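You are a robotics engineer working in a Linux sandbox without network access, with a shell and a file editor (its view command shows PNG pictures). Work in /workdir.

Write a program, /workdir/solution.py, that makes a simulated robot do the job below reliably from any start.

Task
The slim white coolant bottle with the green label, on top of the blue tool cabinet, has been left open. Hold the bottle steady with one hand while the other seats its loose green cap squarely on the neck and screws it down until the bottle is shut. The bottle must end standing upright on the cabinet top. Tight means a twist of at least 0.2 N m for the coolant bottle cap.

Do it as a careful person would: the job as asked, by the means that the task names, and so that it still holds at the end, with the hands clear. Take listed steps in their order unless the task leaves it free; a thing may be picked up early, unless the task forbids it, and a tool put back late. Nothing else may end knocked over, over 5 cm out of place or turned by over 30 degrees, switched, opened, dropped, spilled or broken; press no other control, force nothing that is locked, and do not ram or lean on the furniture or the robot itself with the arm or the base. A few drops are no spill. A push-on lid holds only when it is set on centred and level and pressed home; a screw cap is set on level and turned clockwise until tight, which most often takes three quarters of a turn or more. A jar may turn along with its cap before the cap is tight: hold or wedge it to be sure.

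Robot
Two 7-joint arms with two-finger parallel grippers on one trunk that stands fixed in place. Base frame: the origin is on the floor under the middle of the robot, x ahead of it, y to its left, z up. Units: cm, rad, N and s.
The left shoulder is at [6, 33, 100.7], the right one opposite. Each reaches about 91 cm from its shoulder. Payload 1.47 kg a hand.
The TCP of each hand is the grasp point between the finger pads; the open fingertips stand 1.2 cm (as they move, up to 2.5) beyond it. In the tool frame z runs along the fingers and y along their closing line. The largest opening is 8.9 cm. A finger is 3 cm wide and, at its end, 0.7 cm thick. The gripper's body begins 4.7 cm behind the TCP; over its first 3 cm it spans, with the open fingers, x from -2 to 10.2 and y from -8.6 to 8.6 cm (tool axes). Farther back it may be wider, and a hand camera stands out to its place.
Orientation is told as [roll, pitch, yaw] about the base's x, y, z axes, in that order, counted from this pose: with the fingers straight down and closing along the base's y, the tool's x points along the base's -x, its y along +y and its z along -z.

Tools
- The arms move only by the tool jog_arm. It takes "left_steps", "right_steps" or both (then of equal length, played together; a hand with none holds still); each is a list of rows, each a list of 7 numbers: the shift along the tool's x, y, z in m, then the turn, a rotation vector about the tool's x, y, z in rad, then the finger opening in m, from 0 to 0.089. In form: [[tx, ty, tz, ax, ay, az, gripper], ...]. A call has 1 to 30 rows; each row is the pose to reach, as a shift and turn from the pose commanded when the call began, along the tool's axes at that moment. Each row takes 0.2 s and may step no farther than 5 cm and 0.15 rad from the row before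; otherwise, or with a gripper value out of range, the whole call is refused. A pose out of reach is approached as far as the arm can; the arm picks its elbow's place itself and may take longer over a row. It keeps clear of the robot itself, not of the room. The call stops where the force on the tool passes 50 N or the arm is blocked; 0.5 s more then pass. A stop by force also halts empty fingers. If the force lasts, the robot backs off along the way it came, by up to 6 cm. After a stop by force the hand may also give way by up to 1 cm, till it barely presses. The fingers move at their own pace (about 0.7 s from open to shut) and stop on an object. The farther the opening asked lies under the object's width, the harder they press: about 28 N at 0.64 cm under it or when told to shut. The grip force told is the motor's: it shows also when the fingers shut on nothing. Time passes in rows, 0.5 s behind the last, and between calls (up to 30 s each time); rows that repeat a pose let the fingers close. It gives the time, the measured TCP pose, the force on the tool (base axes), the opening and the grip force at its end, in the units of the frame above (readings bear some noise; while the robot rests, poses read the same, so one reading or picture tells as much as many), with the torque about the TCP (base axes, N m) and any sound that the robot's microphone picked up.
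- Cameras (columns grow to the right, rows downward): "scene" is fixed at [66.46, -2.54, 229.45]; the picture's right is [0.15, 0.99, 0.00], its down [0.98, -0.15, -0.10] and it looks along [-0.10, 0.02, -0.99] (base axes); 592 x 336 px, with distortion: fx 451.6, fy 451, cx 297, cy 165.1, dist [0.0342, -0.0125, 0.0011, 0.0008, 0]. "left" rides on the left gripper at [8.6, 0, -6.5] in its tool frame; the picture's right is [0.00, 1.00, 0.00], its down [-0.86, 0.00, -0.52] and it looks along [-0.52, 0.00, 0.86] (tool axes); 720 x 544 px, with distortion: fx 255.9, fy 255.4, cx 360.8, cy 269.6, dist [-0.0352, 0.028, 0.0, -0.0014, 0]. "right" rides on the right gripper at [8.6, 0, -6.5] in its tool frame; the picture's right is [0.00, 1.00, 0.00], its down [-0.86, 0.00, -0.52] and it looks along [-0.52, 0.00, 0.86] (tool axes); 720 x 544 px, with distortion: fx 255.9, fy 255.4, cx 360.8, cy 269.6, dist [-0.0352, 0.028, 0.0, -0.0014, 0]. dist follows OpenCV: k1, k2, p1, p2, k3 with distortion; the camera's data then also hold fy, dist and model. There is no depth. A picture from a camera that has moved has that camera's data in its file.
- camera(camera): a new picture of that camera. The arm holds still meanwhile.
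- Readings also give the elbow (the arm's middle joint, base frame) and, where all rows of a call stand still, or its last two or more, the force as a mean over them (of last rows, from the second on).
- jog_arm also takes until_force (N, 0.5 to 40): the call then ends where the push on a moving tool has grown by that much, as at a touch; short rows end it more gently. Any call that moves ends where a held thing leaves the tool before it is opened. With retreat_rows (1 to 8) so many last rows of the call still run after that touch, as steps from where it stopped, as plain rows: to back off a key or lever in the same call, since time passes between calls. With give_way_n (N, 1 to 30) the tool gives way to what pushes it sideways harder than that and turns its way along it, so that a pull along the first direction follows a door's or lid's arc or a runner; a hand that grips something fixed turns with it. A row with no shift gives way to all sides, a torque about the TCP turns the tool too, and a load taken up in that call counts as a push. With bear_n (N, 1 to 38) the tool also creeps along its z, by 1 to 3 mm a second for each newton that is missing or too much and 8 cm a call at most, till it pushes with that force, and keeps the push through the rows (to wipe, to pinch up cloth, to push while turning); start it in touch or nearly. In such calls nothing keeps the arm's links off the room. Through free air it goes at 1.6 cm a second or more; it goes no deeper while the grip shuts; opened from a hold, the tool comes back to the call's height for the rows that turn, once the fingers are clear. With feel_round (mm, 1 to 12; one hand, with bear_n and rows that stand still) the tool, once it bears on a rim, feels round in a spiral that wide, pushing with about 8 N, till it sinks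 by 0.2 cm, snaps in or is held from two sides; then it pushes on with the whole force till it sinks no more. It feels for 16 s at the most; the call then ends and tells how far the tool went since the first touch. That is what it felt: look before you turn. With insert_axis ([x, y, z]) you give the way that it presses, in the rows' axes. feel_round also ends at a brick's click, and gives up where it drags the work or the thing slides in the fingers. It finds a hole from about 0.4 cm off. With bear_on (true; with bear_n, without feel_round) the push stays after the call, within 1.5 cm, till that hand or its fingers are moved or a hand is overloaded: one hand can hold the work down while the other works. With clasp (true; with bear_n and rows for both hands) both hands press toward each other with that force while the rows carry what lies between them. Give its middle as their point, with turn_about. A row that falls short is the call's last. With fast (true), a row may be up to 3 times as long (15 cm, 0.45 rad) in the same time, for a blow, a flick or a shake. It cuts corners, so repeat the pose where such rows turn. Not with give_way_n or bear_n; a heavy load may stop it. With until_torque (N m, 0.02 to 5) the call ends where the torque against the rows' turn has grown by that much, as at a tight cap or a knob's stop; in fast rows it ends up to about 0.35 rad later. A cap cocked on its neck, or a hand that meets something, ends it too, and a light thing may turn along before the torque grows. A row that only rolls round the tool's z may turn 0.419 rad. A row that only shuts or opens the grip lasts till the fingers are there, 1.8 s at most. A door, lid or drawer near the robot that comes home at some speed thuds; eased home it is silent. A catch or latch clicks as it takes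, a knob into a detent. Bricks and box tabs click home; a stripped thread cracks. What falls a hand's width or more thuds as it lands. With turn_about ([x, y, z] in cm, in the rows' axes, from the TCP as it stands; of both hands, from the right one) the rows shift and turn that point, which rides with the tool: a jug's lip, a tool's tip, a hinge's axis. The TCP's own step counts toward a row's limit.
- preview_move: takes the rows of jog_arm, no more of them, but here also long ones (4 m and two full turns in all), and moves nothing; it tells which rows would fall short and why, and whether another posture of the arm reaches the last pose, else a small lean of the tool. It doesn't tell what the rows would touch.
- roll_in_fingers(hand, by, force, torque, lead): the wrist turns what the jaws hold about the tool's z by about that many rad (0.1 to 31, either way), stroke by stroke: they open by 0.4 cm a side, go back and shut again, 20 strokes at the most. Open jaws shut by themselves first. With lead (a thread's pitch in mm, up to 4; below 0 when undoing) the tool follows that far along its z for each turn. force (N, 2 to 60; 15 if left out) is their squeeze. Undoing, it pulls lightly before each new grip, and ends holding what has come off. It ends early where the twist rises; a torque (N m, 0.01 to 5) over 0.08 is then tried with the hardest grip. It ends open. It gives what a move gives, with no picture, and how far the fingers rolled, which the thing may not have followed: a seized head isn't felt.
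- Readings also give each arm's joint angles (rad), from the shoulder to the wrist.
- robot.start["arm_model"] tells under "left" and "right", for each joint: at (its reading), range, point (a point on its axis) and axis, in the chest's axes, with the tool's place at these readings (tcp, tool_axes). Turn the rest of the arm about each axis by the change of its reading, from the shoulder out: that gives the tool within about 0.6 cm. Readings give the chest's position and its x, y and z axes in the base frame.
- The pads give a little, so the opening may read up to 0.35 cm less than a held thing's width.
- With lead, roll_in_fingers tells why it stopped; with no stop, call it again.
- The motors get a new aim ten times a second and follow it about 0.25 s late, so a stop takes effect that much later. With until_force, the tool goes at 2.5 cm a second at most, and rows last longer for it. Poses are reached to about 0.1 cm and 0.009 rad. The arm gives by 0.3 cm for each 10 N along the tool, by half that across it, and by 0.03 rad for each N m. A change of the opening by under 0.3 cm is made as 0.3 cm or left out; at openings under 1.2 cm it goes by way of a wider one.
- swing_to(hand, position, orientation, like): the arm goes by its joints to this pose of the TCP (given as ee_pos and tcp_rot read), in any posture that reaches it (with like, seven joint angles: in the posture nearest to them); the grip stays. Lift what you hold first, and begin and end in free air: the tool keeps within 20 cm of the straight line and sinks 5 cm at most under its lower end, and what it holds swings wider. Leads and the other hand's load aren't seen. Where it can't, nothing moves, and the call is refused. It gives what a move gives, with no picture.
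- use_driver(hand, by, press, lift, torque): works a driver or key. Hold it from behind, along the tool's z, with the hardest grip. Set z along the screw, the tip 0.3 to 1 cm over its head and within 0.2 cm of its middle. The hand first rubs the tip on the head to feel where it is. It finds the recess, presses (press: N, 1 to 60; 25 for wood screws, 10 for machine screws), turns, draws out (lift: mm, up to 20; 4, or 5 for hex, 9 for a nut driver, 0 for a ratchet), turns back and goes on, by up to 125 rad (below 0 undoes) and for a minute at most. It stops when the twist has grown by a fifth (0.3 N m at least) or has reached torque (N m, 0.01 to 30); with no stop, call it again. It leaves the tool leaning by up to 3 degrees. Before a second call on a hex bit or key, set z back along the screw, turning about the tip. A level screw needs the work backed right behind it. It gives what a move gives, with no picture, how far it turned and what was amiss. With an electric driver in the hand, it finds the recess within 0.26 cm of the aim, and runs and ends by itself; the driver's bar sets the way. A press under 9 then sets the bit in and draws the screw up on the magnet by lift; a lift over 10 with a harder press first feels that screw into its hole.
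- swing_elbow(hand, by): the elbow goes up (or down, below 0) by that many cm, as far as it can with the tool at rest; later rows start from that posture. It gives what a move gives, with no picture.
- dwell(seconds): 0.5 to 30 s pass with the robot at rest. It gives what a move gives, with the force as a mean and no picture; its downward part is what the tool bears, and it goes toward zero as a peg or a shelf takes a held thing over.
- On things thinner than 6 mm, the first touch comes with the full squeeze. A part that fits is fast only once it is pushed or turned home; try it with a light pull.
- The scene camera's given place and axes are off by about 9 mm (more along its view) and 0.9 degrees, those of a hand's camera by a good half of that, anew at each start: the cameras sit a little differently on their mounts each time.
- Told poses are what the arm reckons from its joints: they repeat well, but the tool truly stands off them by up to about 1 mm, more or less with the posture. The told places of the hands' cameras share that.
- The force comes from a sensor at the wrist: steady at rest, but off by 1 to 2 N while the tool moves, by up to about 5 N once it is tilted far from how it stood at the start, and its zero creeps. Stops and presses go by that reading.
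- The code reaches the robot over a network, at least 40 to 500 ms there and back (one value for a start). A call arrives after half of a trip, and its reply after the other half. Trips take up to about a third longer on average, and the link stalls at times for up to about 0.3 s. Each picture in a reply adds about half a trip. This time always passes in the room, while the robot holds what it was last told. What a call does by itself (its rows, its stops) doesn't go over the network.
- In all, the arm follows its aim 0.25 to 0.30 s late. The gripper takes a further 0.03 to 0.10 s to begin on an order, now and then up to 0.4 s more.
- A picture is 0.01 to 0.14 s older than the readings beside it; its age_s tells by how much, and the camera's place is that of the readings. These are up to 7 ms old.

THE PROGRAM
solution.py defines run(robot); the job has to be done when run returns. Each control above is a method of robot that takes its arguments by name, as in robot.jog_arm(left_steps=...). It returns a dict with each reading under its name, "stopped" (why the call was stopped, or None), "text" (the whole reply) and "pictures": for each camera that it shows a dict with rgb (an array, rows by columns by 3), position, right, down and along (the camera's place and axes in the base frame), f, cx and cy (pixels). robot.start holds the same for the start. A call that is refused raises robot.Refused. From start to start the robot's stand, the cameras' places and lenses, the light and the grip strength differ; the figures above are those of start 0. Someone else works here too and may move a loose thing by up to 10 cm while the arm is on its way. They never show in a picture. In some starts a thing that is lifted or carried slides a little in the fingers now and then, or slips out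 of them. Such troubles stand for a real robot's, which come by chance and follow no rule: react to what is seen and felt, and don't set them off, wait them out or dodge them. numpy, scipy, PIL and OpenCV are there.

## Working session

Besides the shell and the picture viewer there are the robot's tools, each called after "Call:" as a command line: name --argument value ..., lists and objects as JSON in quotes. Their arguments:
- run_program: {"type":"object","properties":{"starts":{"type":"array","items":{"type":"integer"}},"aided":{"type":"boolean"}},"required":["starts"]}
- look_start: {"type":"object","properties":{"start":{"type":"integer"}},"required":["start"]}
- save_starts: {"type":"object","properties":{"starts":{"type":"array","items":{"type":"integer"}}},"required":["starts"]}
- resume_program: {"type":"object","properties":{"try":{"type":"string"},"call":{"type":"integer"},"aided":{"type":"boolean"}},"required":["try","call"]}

Start 0 reads:
clock: 0.0
left_ee_pos: [30.26, 10.49, 126.86]
left_tcp_rot: [0.002, 0.0, 0.0]
left_wrist_force: [0.0, 0.0, 0.0]
left_moment: [0.0, 0.0, 0.0]
left_finger_gap: 8.89
left_gripper_force: 0.2
left_joint angles: [0.693, -0.262, 0.04, 1.407, 0.01, 1.997, -2.405]
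left_elbow: [3.88, 34.41, 130.4]
right_ee_pos: [29.44, -12.63, 129.24]
right_tcp_rot: [0.0, 0.0, 0.0]
right_wrist_force: [0.0, 0.0, 0.0]
right_moment: [0.0, 0.0, 0.0]
right_finger_gap: 8.89
right_gripper_force: 0.0
right_joint angles: [0.747, -0.264, -0.021, 1.321, -0.007, 2.084, -2.419]
right_elbow: [4.21, -34.79, 130.39]
chest position: [0.01, -0.01, 100.69]
chest axes: [[1.0, 0.0, 0.0], [0.0, 1.0, 0.0], [0.0, 0.0, 1.0]]
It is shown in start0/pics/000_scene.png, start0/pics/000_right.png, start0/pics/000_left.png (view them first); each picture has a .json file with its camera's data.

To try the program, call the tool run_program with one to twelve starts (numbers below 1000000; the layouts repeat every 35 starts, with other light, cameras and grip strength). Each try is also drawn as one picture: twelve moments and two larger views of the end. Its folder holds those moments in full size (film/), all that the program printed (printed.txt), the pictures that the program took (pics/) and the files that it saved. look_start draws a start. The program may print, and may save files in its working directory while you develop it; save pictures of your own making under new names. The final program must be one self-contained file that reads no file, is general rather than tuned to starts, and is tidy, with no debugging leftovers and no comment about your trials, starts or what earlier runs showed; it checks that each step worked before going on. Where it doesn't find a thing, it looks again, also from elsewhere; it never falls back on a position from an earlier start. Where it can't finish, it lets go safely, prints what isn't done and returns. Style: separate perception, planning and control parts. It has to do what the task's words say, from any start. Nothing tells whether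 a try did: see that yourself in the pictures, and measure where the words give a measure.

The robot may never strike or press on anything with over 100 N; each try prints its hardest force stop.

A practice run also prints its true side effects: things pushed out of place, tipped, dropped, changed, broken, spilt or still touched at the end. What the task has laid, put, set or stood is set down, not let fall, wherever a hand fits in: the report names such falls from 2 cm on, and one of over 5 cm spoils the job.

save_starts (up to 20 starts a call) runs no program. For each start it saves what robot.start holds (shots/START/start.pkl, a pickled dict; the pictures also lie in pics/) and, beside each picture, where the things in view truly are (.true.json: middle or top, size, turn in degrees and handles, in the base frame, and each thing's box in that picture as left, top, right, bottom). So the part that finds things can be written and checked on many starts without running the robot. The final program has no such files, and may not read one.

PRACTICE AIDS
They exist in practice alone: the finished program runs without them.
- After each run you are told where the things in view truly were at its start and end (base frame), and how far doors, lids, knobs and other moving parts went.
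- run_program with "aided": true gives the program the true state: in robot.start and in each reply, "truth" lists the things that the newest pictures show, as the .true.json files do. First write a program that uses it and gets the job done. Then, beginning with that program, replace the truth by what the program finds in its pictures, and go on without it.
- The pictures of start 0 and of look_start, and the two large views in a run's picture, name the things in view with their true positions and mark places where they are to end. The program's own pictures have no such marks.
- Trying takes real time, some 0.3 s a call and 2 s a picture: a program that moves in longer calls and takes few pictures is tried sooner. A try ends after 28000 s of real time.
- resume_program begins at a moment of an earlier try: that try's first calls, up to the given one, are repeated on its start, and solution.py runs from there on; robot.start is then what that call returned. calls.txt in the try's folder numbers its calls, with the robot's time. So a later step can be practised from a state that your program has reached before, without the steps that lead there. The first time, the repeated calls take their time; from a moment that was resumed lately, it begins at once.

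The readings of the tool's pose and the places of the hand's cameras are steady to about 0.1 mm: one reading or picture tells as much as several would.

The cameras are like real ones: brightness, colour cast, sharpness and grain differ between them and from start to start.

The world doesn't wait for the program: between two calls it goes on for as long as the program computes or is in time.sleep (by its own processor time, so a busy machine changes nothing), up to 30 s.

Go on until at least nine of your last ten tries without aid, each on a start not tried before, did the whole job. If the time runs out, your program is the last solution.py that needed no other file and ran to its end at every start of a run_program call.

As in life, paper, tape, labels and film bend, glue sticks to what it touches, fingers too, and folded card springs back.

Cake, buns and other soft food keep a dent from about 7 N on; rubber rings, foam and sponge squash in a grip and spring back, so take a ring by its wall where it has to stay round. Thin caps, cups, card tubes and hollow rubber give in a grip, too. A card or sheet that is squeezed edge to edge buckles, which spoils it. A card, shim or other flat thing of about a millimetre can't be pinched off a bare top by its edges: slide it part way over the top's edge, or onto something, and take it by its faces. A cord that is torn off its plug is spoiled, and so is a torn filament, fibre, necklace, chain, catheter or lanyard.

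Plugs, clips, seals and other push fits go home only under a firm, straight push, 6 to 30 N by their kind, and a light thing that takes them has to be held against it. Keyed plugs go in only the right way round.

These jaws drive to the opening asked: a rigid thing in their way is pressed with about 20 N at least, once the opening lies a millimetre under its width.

```bash
cd /workdir; ls -laR . | head -50; for f in start0/pics/*.json; do echo $f; cat $f; echo; done; nproc; python3 --version
```

```text
.:
total 16
drwxr-xr-x  4 agent agent 4096 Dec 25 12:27 .
drwxr-xr-x 22 root  root  4096 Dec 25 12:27 ..
drwxr-xr-x  2 agent agent 4096 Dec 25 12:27 pics
drwxr-xr-x  3 agent agent 4096 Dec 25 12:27 start0

./pics:
total 8
drwxr-xr-x 2 agent agent 4096 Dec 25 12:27 .
drwxr-xr-x 4 agent agent 4096 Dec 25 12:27 ..

./start0:
total 12
drwxr-xr-x 3 agent agent 4096 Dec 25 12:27 .
drwxr-xr-x 4 agent agent 4096 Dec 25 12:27 ..
drwxr-xr-x 2 agent agent 4096 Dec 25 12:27 pics

./start0/pics:
total 1196
drwxr-xr-x 2 agent agent   4096 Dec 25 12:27 .
drwxr-xr-x 3 agent agent   4096 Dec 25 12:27 ..
-rw-r--r-- 1 agent agent    267 Jan  1  1970 000_left.json
-rw-r--r-- 1 agent agent 520211 Jan  1  1970 000_left.png
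-rw-r--r-- 1 agent agent    270 Jan  1  1970 000_right.json
-rw-r--r-- 1 agent agent 444818 Jan  1  1970 000_right.png
-rw-r--r-- 1 agent agent    271 Jan  1  1970 000_scene.json
-rw-r--r-- 1 agent agent 230732 Jan  1  1970 000_scene.png
start0/pics/000_left.json
{"position": [21.75, 10.39, 133.3], "right": [-0.0015, 1.0, 0.0004], "down": [0.8556, 0.0011, 0.5177], "along": [0.5177, 0.0012, -0.8556], "f": 255.9, "cx": 360.8, "cy": 269.6, "fy": 255.4, "dist": [-0.0352, 0.028, 0.0, -0.0014, 0], "model": "radial", "age_s": 0.046}
start0/pics/000_right.json
{"position": [20.91, -12.7, 135.67], "right": [-0.0019, 1.0, -0.0019], "down": [0.8554, 0.0026, 0.5179], "along": [0.5179, -0.0006, -0.8554], "f": 255.9, "cx": 360.8, "cy": 269.6, "fy": 255.4, "dist": [-0.0352, 0.028, 0.0, -0.0014, 0], "model": "radial", "age_s": 0.046}
start0/pics/000_scene.json
{"position": [66.46, -2.54, 229.45], "right": [0.1498, 0.9887, 0.0], "down": [0.9837, -0.149, -0.1007], "along": [-0.0996, 0.0151, -0.9949], "f": 451.6, "cx": 297.0, "cy": 165.1, "fy": 451.0, "dist": [0.0342, -0.0125, 0.0011, 0.0008, 0], "model": "radial", "age_s": 0.04}
2
Python 3.13.15
```

View /workdir/start0/pics/000_scene.png

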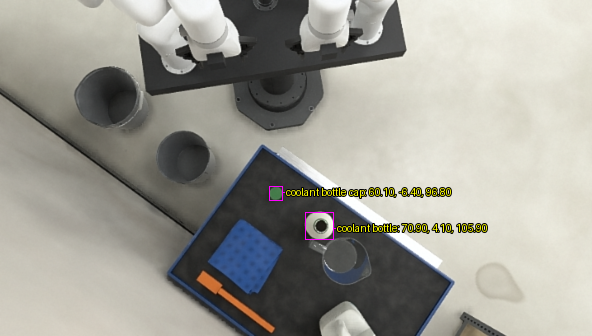

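View /workdir/start0/pics/000_right.png

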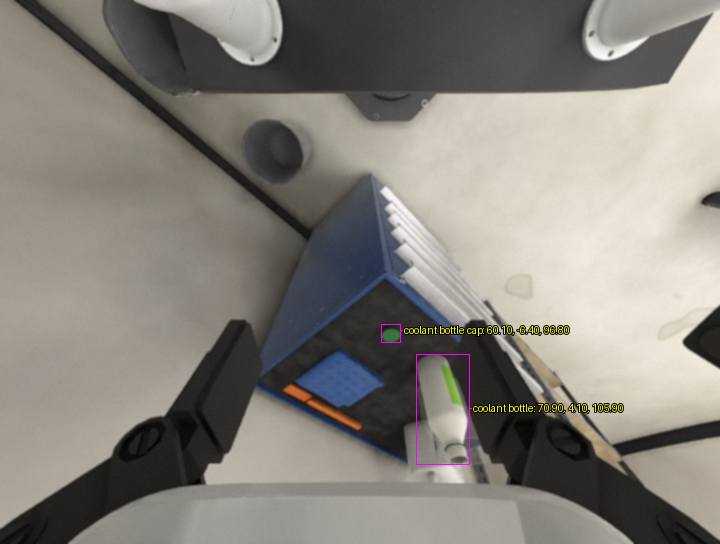

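View /workdir/start0/pics/000_left.png

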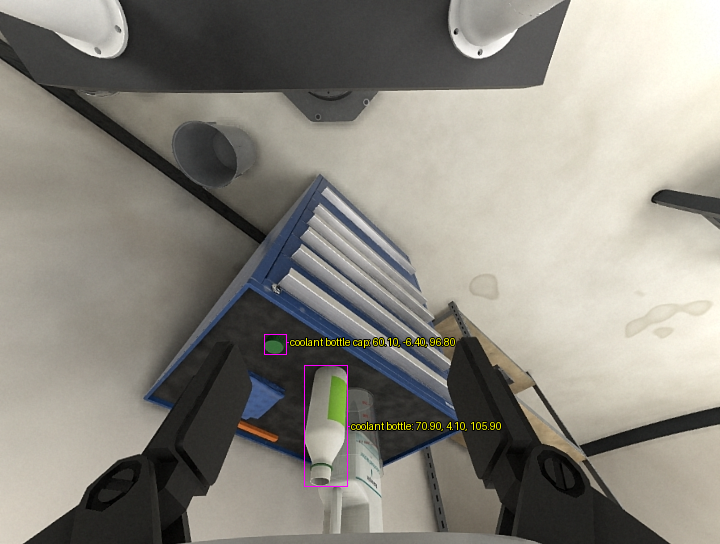

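Call:
save_starts --starts '[0,1,2,3,4,5,6,7,8,9,10,11,12,13,14,15,16,17,18,19]'

```text
shots/0: start.pkl, pics/000_scene.true.json, pics/000_right.true.json, pics/000_left.true.json
shots/1: start.pkl, pics/000_scene.true.json, pics/000_right.true.json, pics/000_left.true.json
shots/2: start.pkl, pics/000_scene.true.json, pics/000_right.true.json, pics/000_left.true.json
shots/3: start.pkl, pics/000_scene.true.json, pics/000_right.true.json, pics/000_left.true.json
shots/4: start.pkl, pics/000_scene.true.json, pics/000_right.true.json, pics/000_left.true.json
shots/5: start.pkl, pics/000_scene.true.json, pics/000_right.true.json, pics/000_left.true.json
shots/6: start.pkl, pics/000_scene.true.json, pics/000_right.true.json, pics/000_left.true.json
shots/7: start.pkl, pics/000_scene.true.json, pics/000_right.true.json, pics/000_left.true.json
shots/8: start.pkl, pics/000_scene.true.json, pics/000_right.true.json, pics/000_left.true.json
shots/9: start.pkl, pics/000_scene.true.json, pics/000_right.true.json, pics/000_left.true.json
shots/10: start.pkl, pics/000_scene.true.json, pics/000_right.true.json, pics/000_left.true.json
shots/11: start.pkl, pics/000_scene.true.json, pics/000_right.true.json, pics/000_left.true.json
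shots/12: start.pkl, pics/000_scene.true.json, pics/000_right.true.json, pics/000_left.true.json
shots/13: start.pkl, pics/000_scene.true.json, pics/000_right.true.json, pics/000_left.true.json
shots/14: start.pkl, pics/000_scene.true.json, pics/000_right.true.json, pics/000_left.true.json
shots/15: start.pkl, pics/000_scene.true.json, pics/000_right.true.json, pics/000_left.true.json
shots/16: start.pkl, pics/000_scene.true.json, pics/000_right.true.json, pics/000_left.true.json
shots/17: start.pkl, pics/000_scene.true.json, pics/000_right.true.json, pics/000_left.true.json
shots/18: start.pkl, pics/000_scene.true.json, pics/000_right.true.json, pics/000_left.true.json
shots/19: start.pkl, pics/000_scene.true.json, pics/000_right.true.json, pics/000_left.true.json
```

Call:
save_starts --starts '[20,21,22,23,24,25,26,27,28,29,30,31,32,33,34]'

```text
shots/20: start.pkl, pics/000_scene.true.json, pics/000_right.true.json, pics/000_left.true.json
shots/21: start.pkl, pics/000_scene.true.json, pics/000_right.true.json, pics/000_left.true.json
shots/22: start.pkl, pics/000_scene.true.json, pics/000_right.true.json, pics/000_left.true.json
shots/23: start.pkl, pics/000_scene.true.json, pics/000_right.true.json, pics/000_left.true.json
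shots/24: start.pkl, pics/000_scene.true.json, pics/000_right.true.json, pics/000_left.true.json
shots/25: start.pkl, pics/000_scene.true.json, pics/000_right.true.json, pics/000_left.true.json
shots/26: start.pkl, pics/000_scene.true.json, pics/000_right.true.json, pics/000_left.true.json
shots/27: start.pkl, pics/000_scene.true.json, pics/000_right.true.json, pics/000_left.true.json
shots/28: start.pkl, pics/000_scene.true.json, pics/000_right.true.json, pics/000_left.true.json
shots/29: start.pkl, pics/000_scene.true.json, pics/000_right.true.json, pics/000_left.true.json
shots/30: start.pkl, pics/000_scene.true.json, pics/000_right.true.json, pics/000_left.true.json
shots/31: start.pkl, pics/000_scene.true.json, pics/000_right.true.json, pics/000_left.true.json
shots/32: start.pkl, pics/000_scene.true.json, pics/000_right.true.json, pics/000_left.true.json
shots/33: start.pkl, pics/000_scene.true.json, pics/000_right.true.json, pics/000_left.true.json
shots/34: start.pkl, pics/000_scene.true.json, pics/000_right.true.json, pics/000_left.true.json
```

```bash
cd /workdir; ls shots/0 shots/0/pics; cat shots/0/pics/000_scene.true.json; echo; cat shots/0/pics/000_left.true.json; echo; python3 -c "
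import pickle,numpy as np
d=pickle.load(open('shots/0/start.pkl','rb'))
for k,v in d.items():
    if k=='pictures':
        for c,p in v.items(): print(c,{a:(b if a!='rgb' else (b.shape,b.dtype)) for a,b in p.items()})
    else: print(k,':',repr(v))
"; pip list 2>/dev/null
```

```text
shots/0:
pics
start.pkl

shots/0/pics:
000_left.json
000_left.png
000_left.true.json
000_right.json
000_right.png
000_right.true.json
000_scene.json
000_scene.png
000_scene.true.json
{"time_s": 0.0, "things": [{"name": "coolant bottle", "centre": [70.9, 4.1, 105.9], "size": [7.2, 7.2, 19.8], "yaw": 135.0, "tilt": 0, "foot_top_z": [96.0, 115.8], "box": [305, 212, 333, 239]}, {"name": "coolant bottle cap", "centre": [60.1, -6.4, 96.8], "size": [3.8, 3.8, 1.6], "yaw": 135.0, "tilt": 0, "foot_top_z": [96.0, 97.6], "box": [269, 186, 282, 200]}]}
{"time_s": 0.0, "things": [{"name": "coolant bottle", "centre": [70.9, 4.1, 105.9], "size": [7.2, 7.2, 19.8], "yaw": 135.0, "tilt": 0, "foot_top_z": [96.0, 115.8], "box": [304, 365, 347, 486]}, {"name": "coolant bottle cap", "centre": [60.1, -6.4, 96.8], "size": [3.8, 3.8, 1.6], "yaw": 135.0, "tilt": 0, "foot_top_z": [96.0, 97.6], "box": [264, 334, 286, 354]}]}
stopped : None
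text : 'clock: 0.0\nleft_ee_pos: [30.26, 10.49, 126.86]\nleft_tcp_rot: [0.002, 0.0, 0.0]\nleft_wrist_force: [0.0, 0.0, 0.0]\nleft_moment: [0.0, 0.0, 0.0]\nleft_finger_gap: 8.89\nleft_gripper_force: 0.2\nleft_joint angles: [0.693, -0.262, 0.04, 1.407, 0.01, 1.997, -2.405]\nleft_elbow: [3.88, 34.41, 130.4]\nright_ee_pos: [29.44, -12.63, 129.24]\nright_tcp_rot: [0.0, 0.0, 0.0]\nright_wrist_force: [0.0, 0.0, 0.0]\nright_moment: [0.0, 0.0, 0.0]\nright_finger_gap: 8.89\nright_gripper_force: 0.0\nright_joint angles: [0.747, -0.264, -0.021, 1.321, -0.007, 2.084, -2.419]\nright_elbow: [4.21, -34.79, 130.39]\nchest position: [0.01, -0.01, 100.69]\nchest axes: [[1.0, 0.0, 0.0], [0.0, 1.0, 0.0], [0.0, 0.0, 1.0]]'
clock : 0.0
left_ee_pos : [30.26, 10.49, 126.86]
left_tcp_rot : [0.002, 0.0, 0.0]
left_wrist_force : [0.0, 0.0, 0.0]
left_moment : [0.0, 0.0, 0.0]
left_finger_gap : 8.89
left_gripper_force : 0.2
left_joint angles : [0.693, -0.262, 0.04, 1.407, 0.01, 1.997, -2.405]
left_elbow : [3.88, 34.41, 130.4]
right_ee_pos : [29.44, -12.63, 129.24]
right_tcp_rot : [0.0, 0.0, 0.0]
right_wrist_force : [0.0, 0.0, 0.0]
right_moment : [0.0, 0.0, 0.0]
right_finger_gap : 8.89
right_gripper_force : 0.0
right_joint angles : [0.747, -0.264, -0.021, 1.321, -0.007, 2.084, -2.419]
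right_elbow : [4.21, -34.79, 130.39]
chest position : [0.01, -0.01, 100.69]
chest axes : [[1.0, 0.0, 0.0], [0.0, 1.0, 0.0], [0.0, 0.0, 1.0]]
scene {'position': array([ 66.46,  -2.54, 229.45]), 'right': array([0.1498, 0.9887, 0.    ]), 'down': array([ 0.9837, -0.149 , -0.1007]), 'along': array([-0.0996,  0.0151, -0.9949]), 'f': 451.6, 'cx': 297.0, 'cy': 165.1, 'fy': 451.0, 'dist': array([ 0.0342, -0.0125,  0.0011,  0.0008,  0.    ]), 'model': 'radial', 'age_s': 0.04, 'rgb': ((336, 592, 3), dtype('uint8'))}
right {'position': array([ 20.91, -12.7 , 135.67]), 'right': array([-0.0019,  1.    , -0.0019]), 'down': array([0.8554, 0.0026, 0.5179]), 'along': array([ 5.179e-01, -6.000e-04, -8.554e-01]), 'f': 255.9, 'cx': 360.8, 'cy': 269.6, 'fy': 255.4, 'dist': array([-0.0352,  0.028 ,  0.    , -0.0014,  0.    ]), 'model': 'radial', 'age_s': 0.046, 'rgb': ((544, 720, 3), dtype('uint8'))}
left {'position': array([ 21.75,  10.39, 133.3 ]), 'right': array([-1.5e-03,  1.0e+00,  4.0e-04]), 'down': array([0.8556, 0.0011, 0.5177]), 'along': array([ 0.5177,  0.0012, -0.8556]), 'f': 255.9, 'cx': 360.8, 'cy': 269.6, 'fy': 255.4, 'dist': array([-0.0352,  0.028 ,  0.    , -0.0014,  0.    ]), 'model': 'radial', 'age_s': 0.046, 'rgb': ((544, 720, 3), dtype('uint8'))}
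arm_model : {'left': {'at': [0.69272, -0.26093, 0.04067, 1.40656, 0.0103, 1.99701, -2.40576], 'range': [[-3.05433, 3.05433], [-2.02458, 2.05949], [-3.05433, 3.05433], [-0.05236, 3.15905], [-3.05433, 3.05433], [-1.65806, 3.10669], [-3.05433, 3.05433]], 'point': [[6.0, 33.0, 0.0], [6.0, 33.0, 0.0], [0.18, 37.83, 28.31], [3.95, 34.43, 29.66], [24.63, 15.54, 50.84], [24.63, 15.54, 50.84], [30.26, 10.46, 41.13]], 'axis': [[0.0, 0.0, -1.0], [0.6386, 0.7696, 0.0], [0.1986, -0.1648, -0.9661], [0.6683, 0.7438, 0.0105], [-0.6748, 0.6121, -0.4123], [0.6715, 0.741, 0.0011], [0.0002, -0.0016, 1.0]], 'slides': [False, False, False, False, False, False, False], 'tcp': [30.26, 10.48, 26.15], 'tool_axes': [[-1.0, 0.0005, 0.0002], [0.0005, 1.0, 0.0016], [-0.0002, 0.0016, -1.0]]}, 'right': {'at': [0.74718, -0.26442, -0.02164, 1.32191, -0.00716, 2.08427, -2.41868], 'range': [[-3.05433, 3.05433], [-2.02458, 2.05949], [-3.05433, 3.05433], [-0.05236, 3.15905], [-3.05433, 3.05433], [-1.65806, 3.10669], [-3.05433, 3.05433]], 'point': [[6.0, -33.0, 0.0], [6.0, -33.0, 0.0], [0.38, -38.2, 28.28], [4.18, -34.84, 29.65], [23.73, -17.65, 53.22], [23.73, -17.65, 53.22], [29.43, -12.63, 43.52]], 'axis': [[0.0, 0.0, 1.0], [-0.6795, 0.7337, 0.0], [-0.1917, -0.1776, 0.9653], [-0.6641, 0.7477, 0.0056], [0.6532, 0.5765, 0.491], [-0.6614, 0.75, -0.0006], [0.0001, -0.0007, -1.0]], 'slides': [False, False, False, False, False, False, False], 'tcp': [29.43, -12.64, 28.54], 'tool_axes': [[-1.0, 0.0002, -0.0001], [0.0002, 1.0, -0.0007], [0.0001, -0.0007, -1.0]]}}
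```

```bash
cd /workdir; mkdir -p dev; python3 -c "
import pickle,json,numpy as np
from PIL import Image, ImageDraw
for s in range(35):
    d=pickle.load(open(f'shots/{s}/start.pkl','rb'))
    t={}
    vis=[]
    for c in ['scene','left','right']:
        th=json.load(open(f'shots/{s}/pics/000_{c}.true.json'))['things']
        vis.append(len(th))
        for x in th: t[x['name']]=x
    p=d['pictures']['scene']
    print(s,vis,[(n[8:],x['centre'],x['size'],x['tilt']) for n,x in t.items()],p['position'],p['rgb'].shape,round(p['f']),d['left_ee_pos'],d['right_ee_pos'],d['chest position'])
for k in range(3):
    W=Image.new('RGB',(592*3,336*4))
    for i in range(12):
        s=k*12+i
        if s>=35: break
        d=pickle.load(open(f'shots/{s}/start.pkl','rb'))
        im=Image.fromarray(d['pictures']['scene']['rgb']); ImageDraw.Draw(im).text((5,5),str(s),fill=(255,0,0))
        W.paste(im,((i%3)*592,(i//3)*336))
    W.save(f'dev/scenes{k}.png')
"; python3 -c "import cv2,scipy,numpy;print(cv2.__version__,scipy.__version__,numpy.__version__)"
```

```text
0 [2, 2, 2] [('bottle', [70.9, 4.1, 105.9], [7.2, 7.2, 19.8], 0), ('bottle cap', [60.1, -6.4, 96.8], [3.8, 3.8, 1.6], 0)] [ 66.46  -2.54 229.45] (336, 592, 3) 452 [30.26, 10.49, 126.86] [29.44, -12.63, 129.24] [0.01, -0.01, 100.69]
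1 [1, 1, 1] [('bottle', [78.0, 11.2, 105.9], [7.2, 7.2, 19.8], 0)] [ 79.25   2.63 193.93] (336, 592, 3) 349 [26.82, 17.49, 129.37] [30.79, -8.81, 126.88] [0.01, 0.0, 100.71]
2 [1, 1, 1] [('bottle', [74.4, 7.6, 105.9], [7.2, 7.2, 19.8], 0)] [ 63.92   8.78 196.06] (336, 592, 3) 398 [29.8, 11.69, 130.59] [29.96, -11.43, 131.02] [0.01, 0.01, 100.7]
3 [2, 2, 2] [('bottle', [70.9, 4.1, 105.9], [7.2, 7.2, 19.8], 0), ('bottle cap', [60.1, -6.4, 96.8], [3.8, 3.8, 1.6], 0)] [ 70.39   7.19 192.3 ] (336, 592, 3) 396 [29.2, 13.19, 126.94] [30.47, -10.02, 128.82] [0.01, 0.0, 100.68]
4 [1, 1, 1] [('bottle', [78.0, 11.2, 105.9], [7.2, 7.2, 19.8], 0)] [ 78.36  16.7  194.05] (336, 592, 3) 360 [33.76, 19.84, 126.91] [29.7, -12.02, 126.9] [-0.01, -0.0, 100.7]
5 [1, 1, 1] [('bottle', [74.4, 7.6, 105.9], [7.2, 7.2, 19.8], 0)] [ 68.65  13.55 194.34] (336, 592, 3) 412 [34.98, 17.62, 126.91] [29.26, -13.02, 126.89] [0.02, 0.01, 100.7]
6 [2, 2, 2] [('bottle', [70.9, 4.1, 105.9], [7.2, 7.2, 19.8], 0), ('bottle cap', [60.1, -6.4, 96.8], [3.8, 3.8, 1.6], 0)] [ 74.46  -4.14 190.56] (336, 592, 3) 413 [30.47, 9.88, 126.88] [29.87, -11.72, 126.94] [-0.02, -0.01, 100.69]
7 [1, 1, 1] [('bottle', [78.0, 11.2, 105.9], [7.2, 7.2, 19.8], 0)] [ 77.51  16.4  193.47] (336, 592, 3) 366 [34.36, 18.66, 126.88] [31.15, -7.67, 128.93] [0.0, 0.01, 100.71]
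8 [1, 1, 1] [('bottle', [74.4, 7.6, 105.9], [7.2, 7.2, 19.8], 0)] [ 76.24  -2.16 192.76] (336, 592, 3) 395 [33.88, 19.71, 126.92] [29.73, -11.97, 126.91] [-0.0, -0.01, 100.71]
9 [1, 1, 1] [('bottle', [70.9, 4.1, 105.9], [7.2, 7.2, 19.8], 0)] [ 76.46  -1.15 190.64] (336, 592, 3) 391 [35.28, 17.04, 126.9] [28.58, -14.53, 130.39] [0.02, 0.01, 100.69]
10 [1, 1, 1] [('bottle', [78.0, 11.2, 105.9], [7.2, 7.2, 19.8], 0)] [ 70.59  17.08 196.61] (336, 592, 3) 384 [28.75, 14.16, 131.44] [29.61, -12.24, 130.16] [0.0, 0.0, 100.7]
11 [1, 1, 1] [('bottle', [74.4, 7.6, 105.9], [7.2, 7.2, 19.8], 0)] [ 75.38  15.28 192.52] (336, 592, 3) 380 [33.76, 19.81, 126.9] [30.14, -10.85, 129.68] [-0.01, -0.01, 100.7]
12 [2, 2, 2] [('bottle', [70.9, 4.1, 105.9], [7.2, 7.2, 19.8], 0), ('bottle cap', [60.1, -6.4, 96.8], [3.8, 3.8, 1.6], 0)] [ 76.08   9.69 189.86] (336, 592, 3) 401 [29.48, 12.54, 130.21] [30.34, -10.19, 126.95] [0.01, -0.01, 100.69]
13 [1, 1, 1] [('bottle', [78.0, 11.2, 105.9], [7.2, 7.2, 19.8], 0)] [ 81.13   6.98 192.43] (336, 592, 3) 369 [34.95, 17.6, 126.89] [31.15, -7.51, 126.86] [-0.0, 0.01, 100.7]
14 [1, 1, 1] [('bottle', [74.4, 7.6, 105.9], [7.2, 7.2, 19.8], 0)] [ 6.7900e+01 -5.0000e-02  2.3137e+02] (336, 592, 3) 452 [34.34, 18.88, 126.9] [29.87, -11.46, 126.9] [-0.0, 0.01, 100.71]
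15 [2, 2, 2] [('bottle', [70.9, 4.1, 105.9], [7.2, 7.2, 19.8], 0), ('bottle cap', [60.1, -6.4, 96.8], [3.8, 3.8, 1.6], 0)] [ 73.92  -2.39 191.03] (336, 592, 3) 420 [34.57, 18.44, 126.89] [30.2, -10.67, 126.89] [-0.01, -0.0, 100.69]
16 [1, 1, 1] [('bottle', [78.0, 11.2, 105.9], [7.2, 7.2, 19.8], 0)] [ 81.37   2.61 193.03] (336, 592, 3) 376 [33.89, 19.64, 126.88] [30.24, -10.57, 126.87] [0.0, 0.01, 100.68]
17 [2, 2, 2] [('bottle', [74.4, 7.6, 105.9], [7.2, 7.2, 19.8], 0), ('bottle cap', [63.6, -2.8, 96.8], [3.8, 3.8, 1.6], 0)] [ 77.39   2.93 191.75] (336, 592, 3) 390 [35.3, 16.94, 126.86] [30.57, -9.41, 126.82] [0.01, -0.01, 100.68]
18 [2, 2, 2] [('bottle', [70.9, 4.1, 105.9], [7.2, 7.2, 19.8], 0), ('bottle cap', [60.1, -6.4, 96.8], [3.8, 3.8, 1.6], 0)] [ 61.12   8.29 194.87] (336, 592, 3) 452 [30.04, 11.12, 126.88] [29.17, -13.38, 126.88] [-0.02, 0.0, 100.7]
19 [1, 1, 1] [('bottle', [78.0, 11.2, 105.9], [7.2, 7.2, 19.8], 0)] [ 77.03  10.79 194.81] (336, 592, 3) 342 [27.44, 16.52, 132.05] [30.8, -8.57, 126.87] [0.01, 0.01, 100.71]
20 [1, 1, 1] [('bottle', [74.4, 7.6, 105.9], [7.2, 7.2, 19.8], 0)] [ 74.55  16.43 192.36] (336, 592, 3) 372 [29.67, 12.05, 126.9] [29.56, -12.32, 126.89] [0.02, 0.01, 100.69]
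21 [2, 2, 2] [('bottle', [70.9, 4.1, 105.9], [7.2, 7.2, 19.8], 0), ('bottle cap', [60.1, -6.4, 96.8], [3.8, 3.8, 1.6], 0)] [ 68.94   2.55 192.62] (336, 592, 3) 387 [29.38, 12.85, 131.23] [30.3, -10.26, 129.8] [-0.0, -0.01, 100.7]
22 [1, 1, 1] [('bottle', [78.0, 11.2, 105.9], [7.2, 7.2, 19.8], 0)] [ 78.28   5.25 194.25] (336, 592, 3) 354 [32.26, 22.26, 126.92] [31.09, -7.86, 126.83] [0.0, -0.0, 100.7]
23 [2, 2, 2] [('bottle', [74.4, 7.6, 105.9], [7.2, 7.2, 19.8], 0), ('bottle cap', [63.6, -2.8, 96.8], [3.8, 3.8, 1.6], 0)] [ 74.98   6.67 193.31] (336, 592, 3) 356 [27.56, 16.37, 130.86] [30.78, -8.81, 126.89] [0.01, -0.02, 100.71]
24 [1, 1, 1] [('bottle', [78.0, 11.2, 105.9], [7.2, 7.2, 19.8], 0)] [ 79.61  10.02 230.66] (336, 592, 3) 452 [28.87, 13.7, 126.93] [30.2, -10.65, 128.89] [0.0, 0.0, 100.72]
25 [1, 1, 1] [('bottle', [74.4, 7.6, 105.9], [7.2, 7.2, 19.8], 0)] [ 68.31  14.03 195.77] (336, 592, 3) 407 [27.51, 16.45, 126.89] [29.54, -12.46, 130.45] [-0.01, 0.0, 100.7]
26 [1, 1, 1] [('bottle', [78.0, 11.2, 105.9], [7.2, 7.2, 19.8], 0)] [ 78.91  10.23 194.31] (336, 592, 3) 344 [26.73, 17.55, 129.8] [30.81, -8.7, 126.86] [-0.02, -0.02, 100.7]
27 [1, 1, 1] [('bottle', [74.4, 7.6, 105.9], [7.2, 7.2, 19.8], 0)] [ 75.38  12.   229.24] (336, 592, 3) 452 [29.61, 12.24, 130.87] [30.06, -11.1, 126.92] [0.01, -0.01, 100.7]
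28 [1, 1, 1] [('bottle', [78.0, 11.2, 105.9], [7.2, 7.2, 19.8], 0)] [ 79.05  11.26 231.  ] (336, 592, 3) 452 [34.54, 18.49, 126.88] [29.77, -11.99, 126.91] [0.01, 0.02, 100.69]
29 [1, 1, 1] [('bottle', [74.4, 7.6, 105.9], [7.2, 7.2, 19.8], 0)] [ 79.25   1.62 191.02] (336, 592, 3) 391 [34.83, 17.87, 126.9] [30.09, -10.88, 126.89] [-0.01, -0.0, 100.71]
30 [1, 1, 1] [('bottle', [78.0, 11.2, 105.9], [7.2, 7.2, 19.8], 0)] [ 69.48   3.88 231.67] (336, 592, 3) 452 [35.09, 17.39, 126.91] [31.25, -7.03, 126.91] [0.01, -0.01, 100.69]
31 [1, 1, 1] [('bottle', [74.4, 7.6, 105.9], [7.2, 7.2, 19.8], 0)] [ 71.53  17.14 194.34] (336, 592, 3) 421 [27.7, 16.06, 129.62] [29.19, -13.22, 126.85] [-0.0, 0.01, 100.71]
32 [1, 1, 1] [('bottle', [74.4, 7.6, 105.9], [7.2, 7.2, 19.8], 0)] [ 70.68   8.04 194.7 ] (336, 592, 3) 366 [28.96, 13.66, 130.39] [29.98, -11.2, 129.03] [0.01, -0.0, 100.69]
33 [1, 1, 1] [('bottle', [74.4, 7.6, 105.9], [7.2, 7.2, 19.8], 0)] [ 66.78   4.78 195.98] (336, 592, 3) 367 [33.48, 20.31, 126.89] [30.33, -10.53, 126.9] [-0.0, 0.01, 100.68]
34 [1, 1, 1] [('bottle', [74.4, 7.6, 105.9], [7.2, 7.2, 19.8], 0)] [ 80.     7.72 228.67] (336, 592, 3) 452 [29.64, 12.26, 129.54] [29.27, -13.1, 126.89] [-0.01, 0.0, 100.71]
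4.12.0 1.16.1 2.3.5
```

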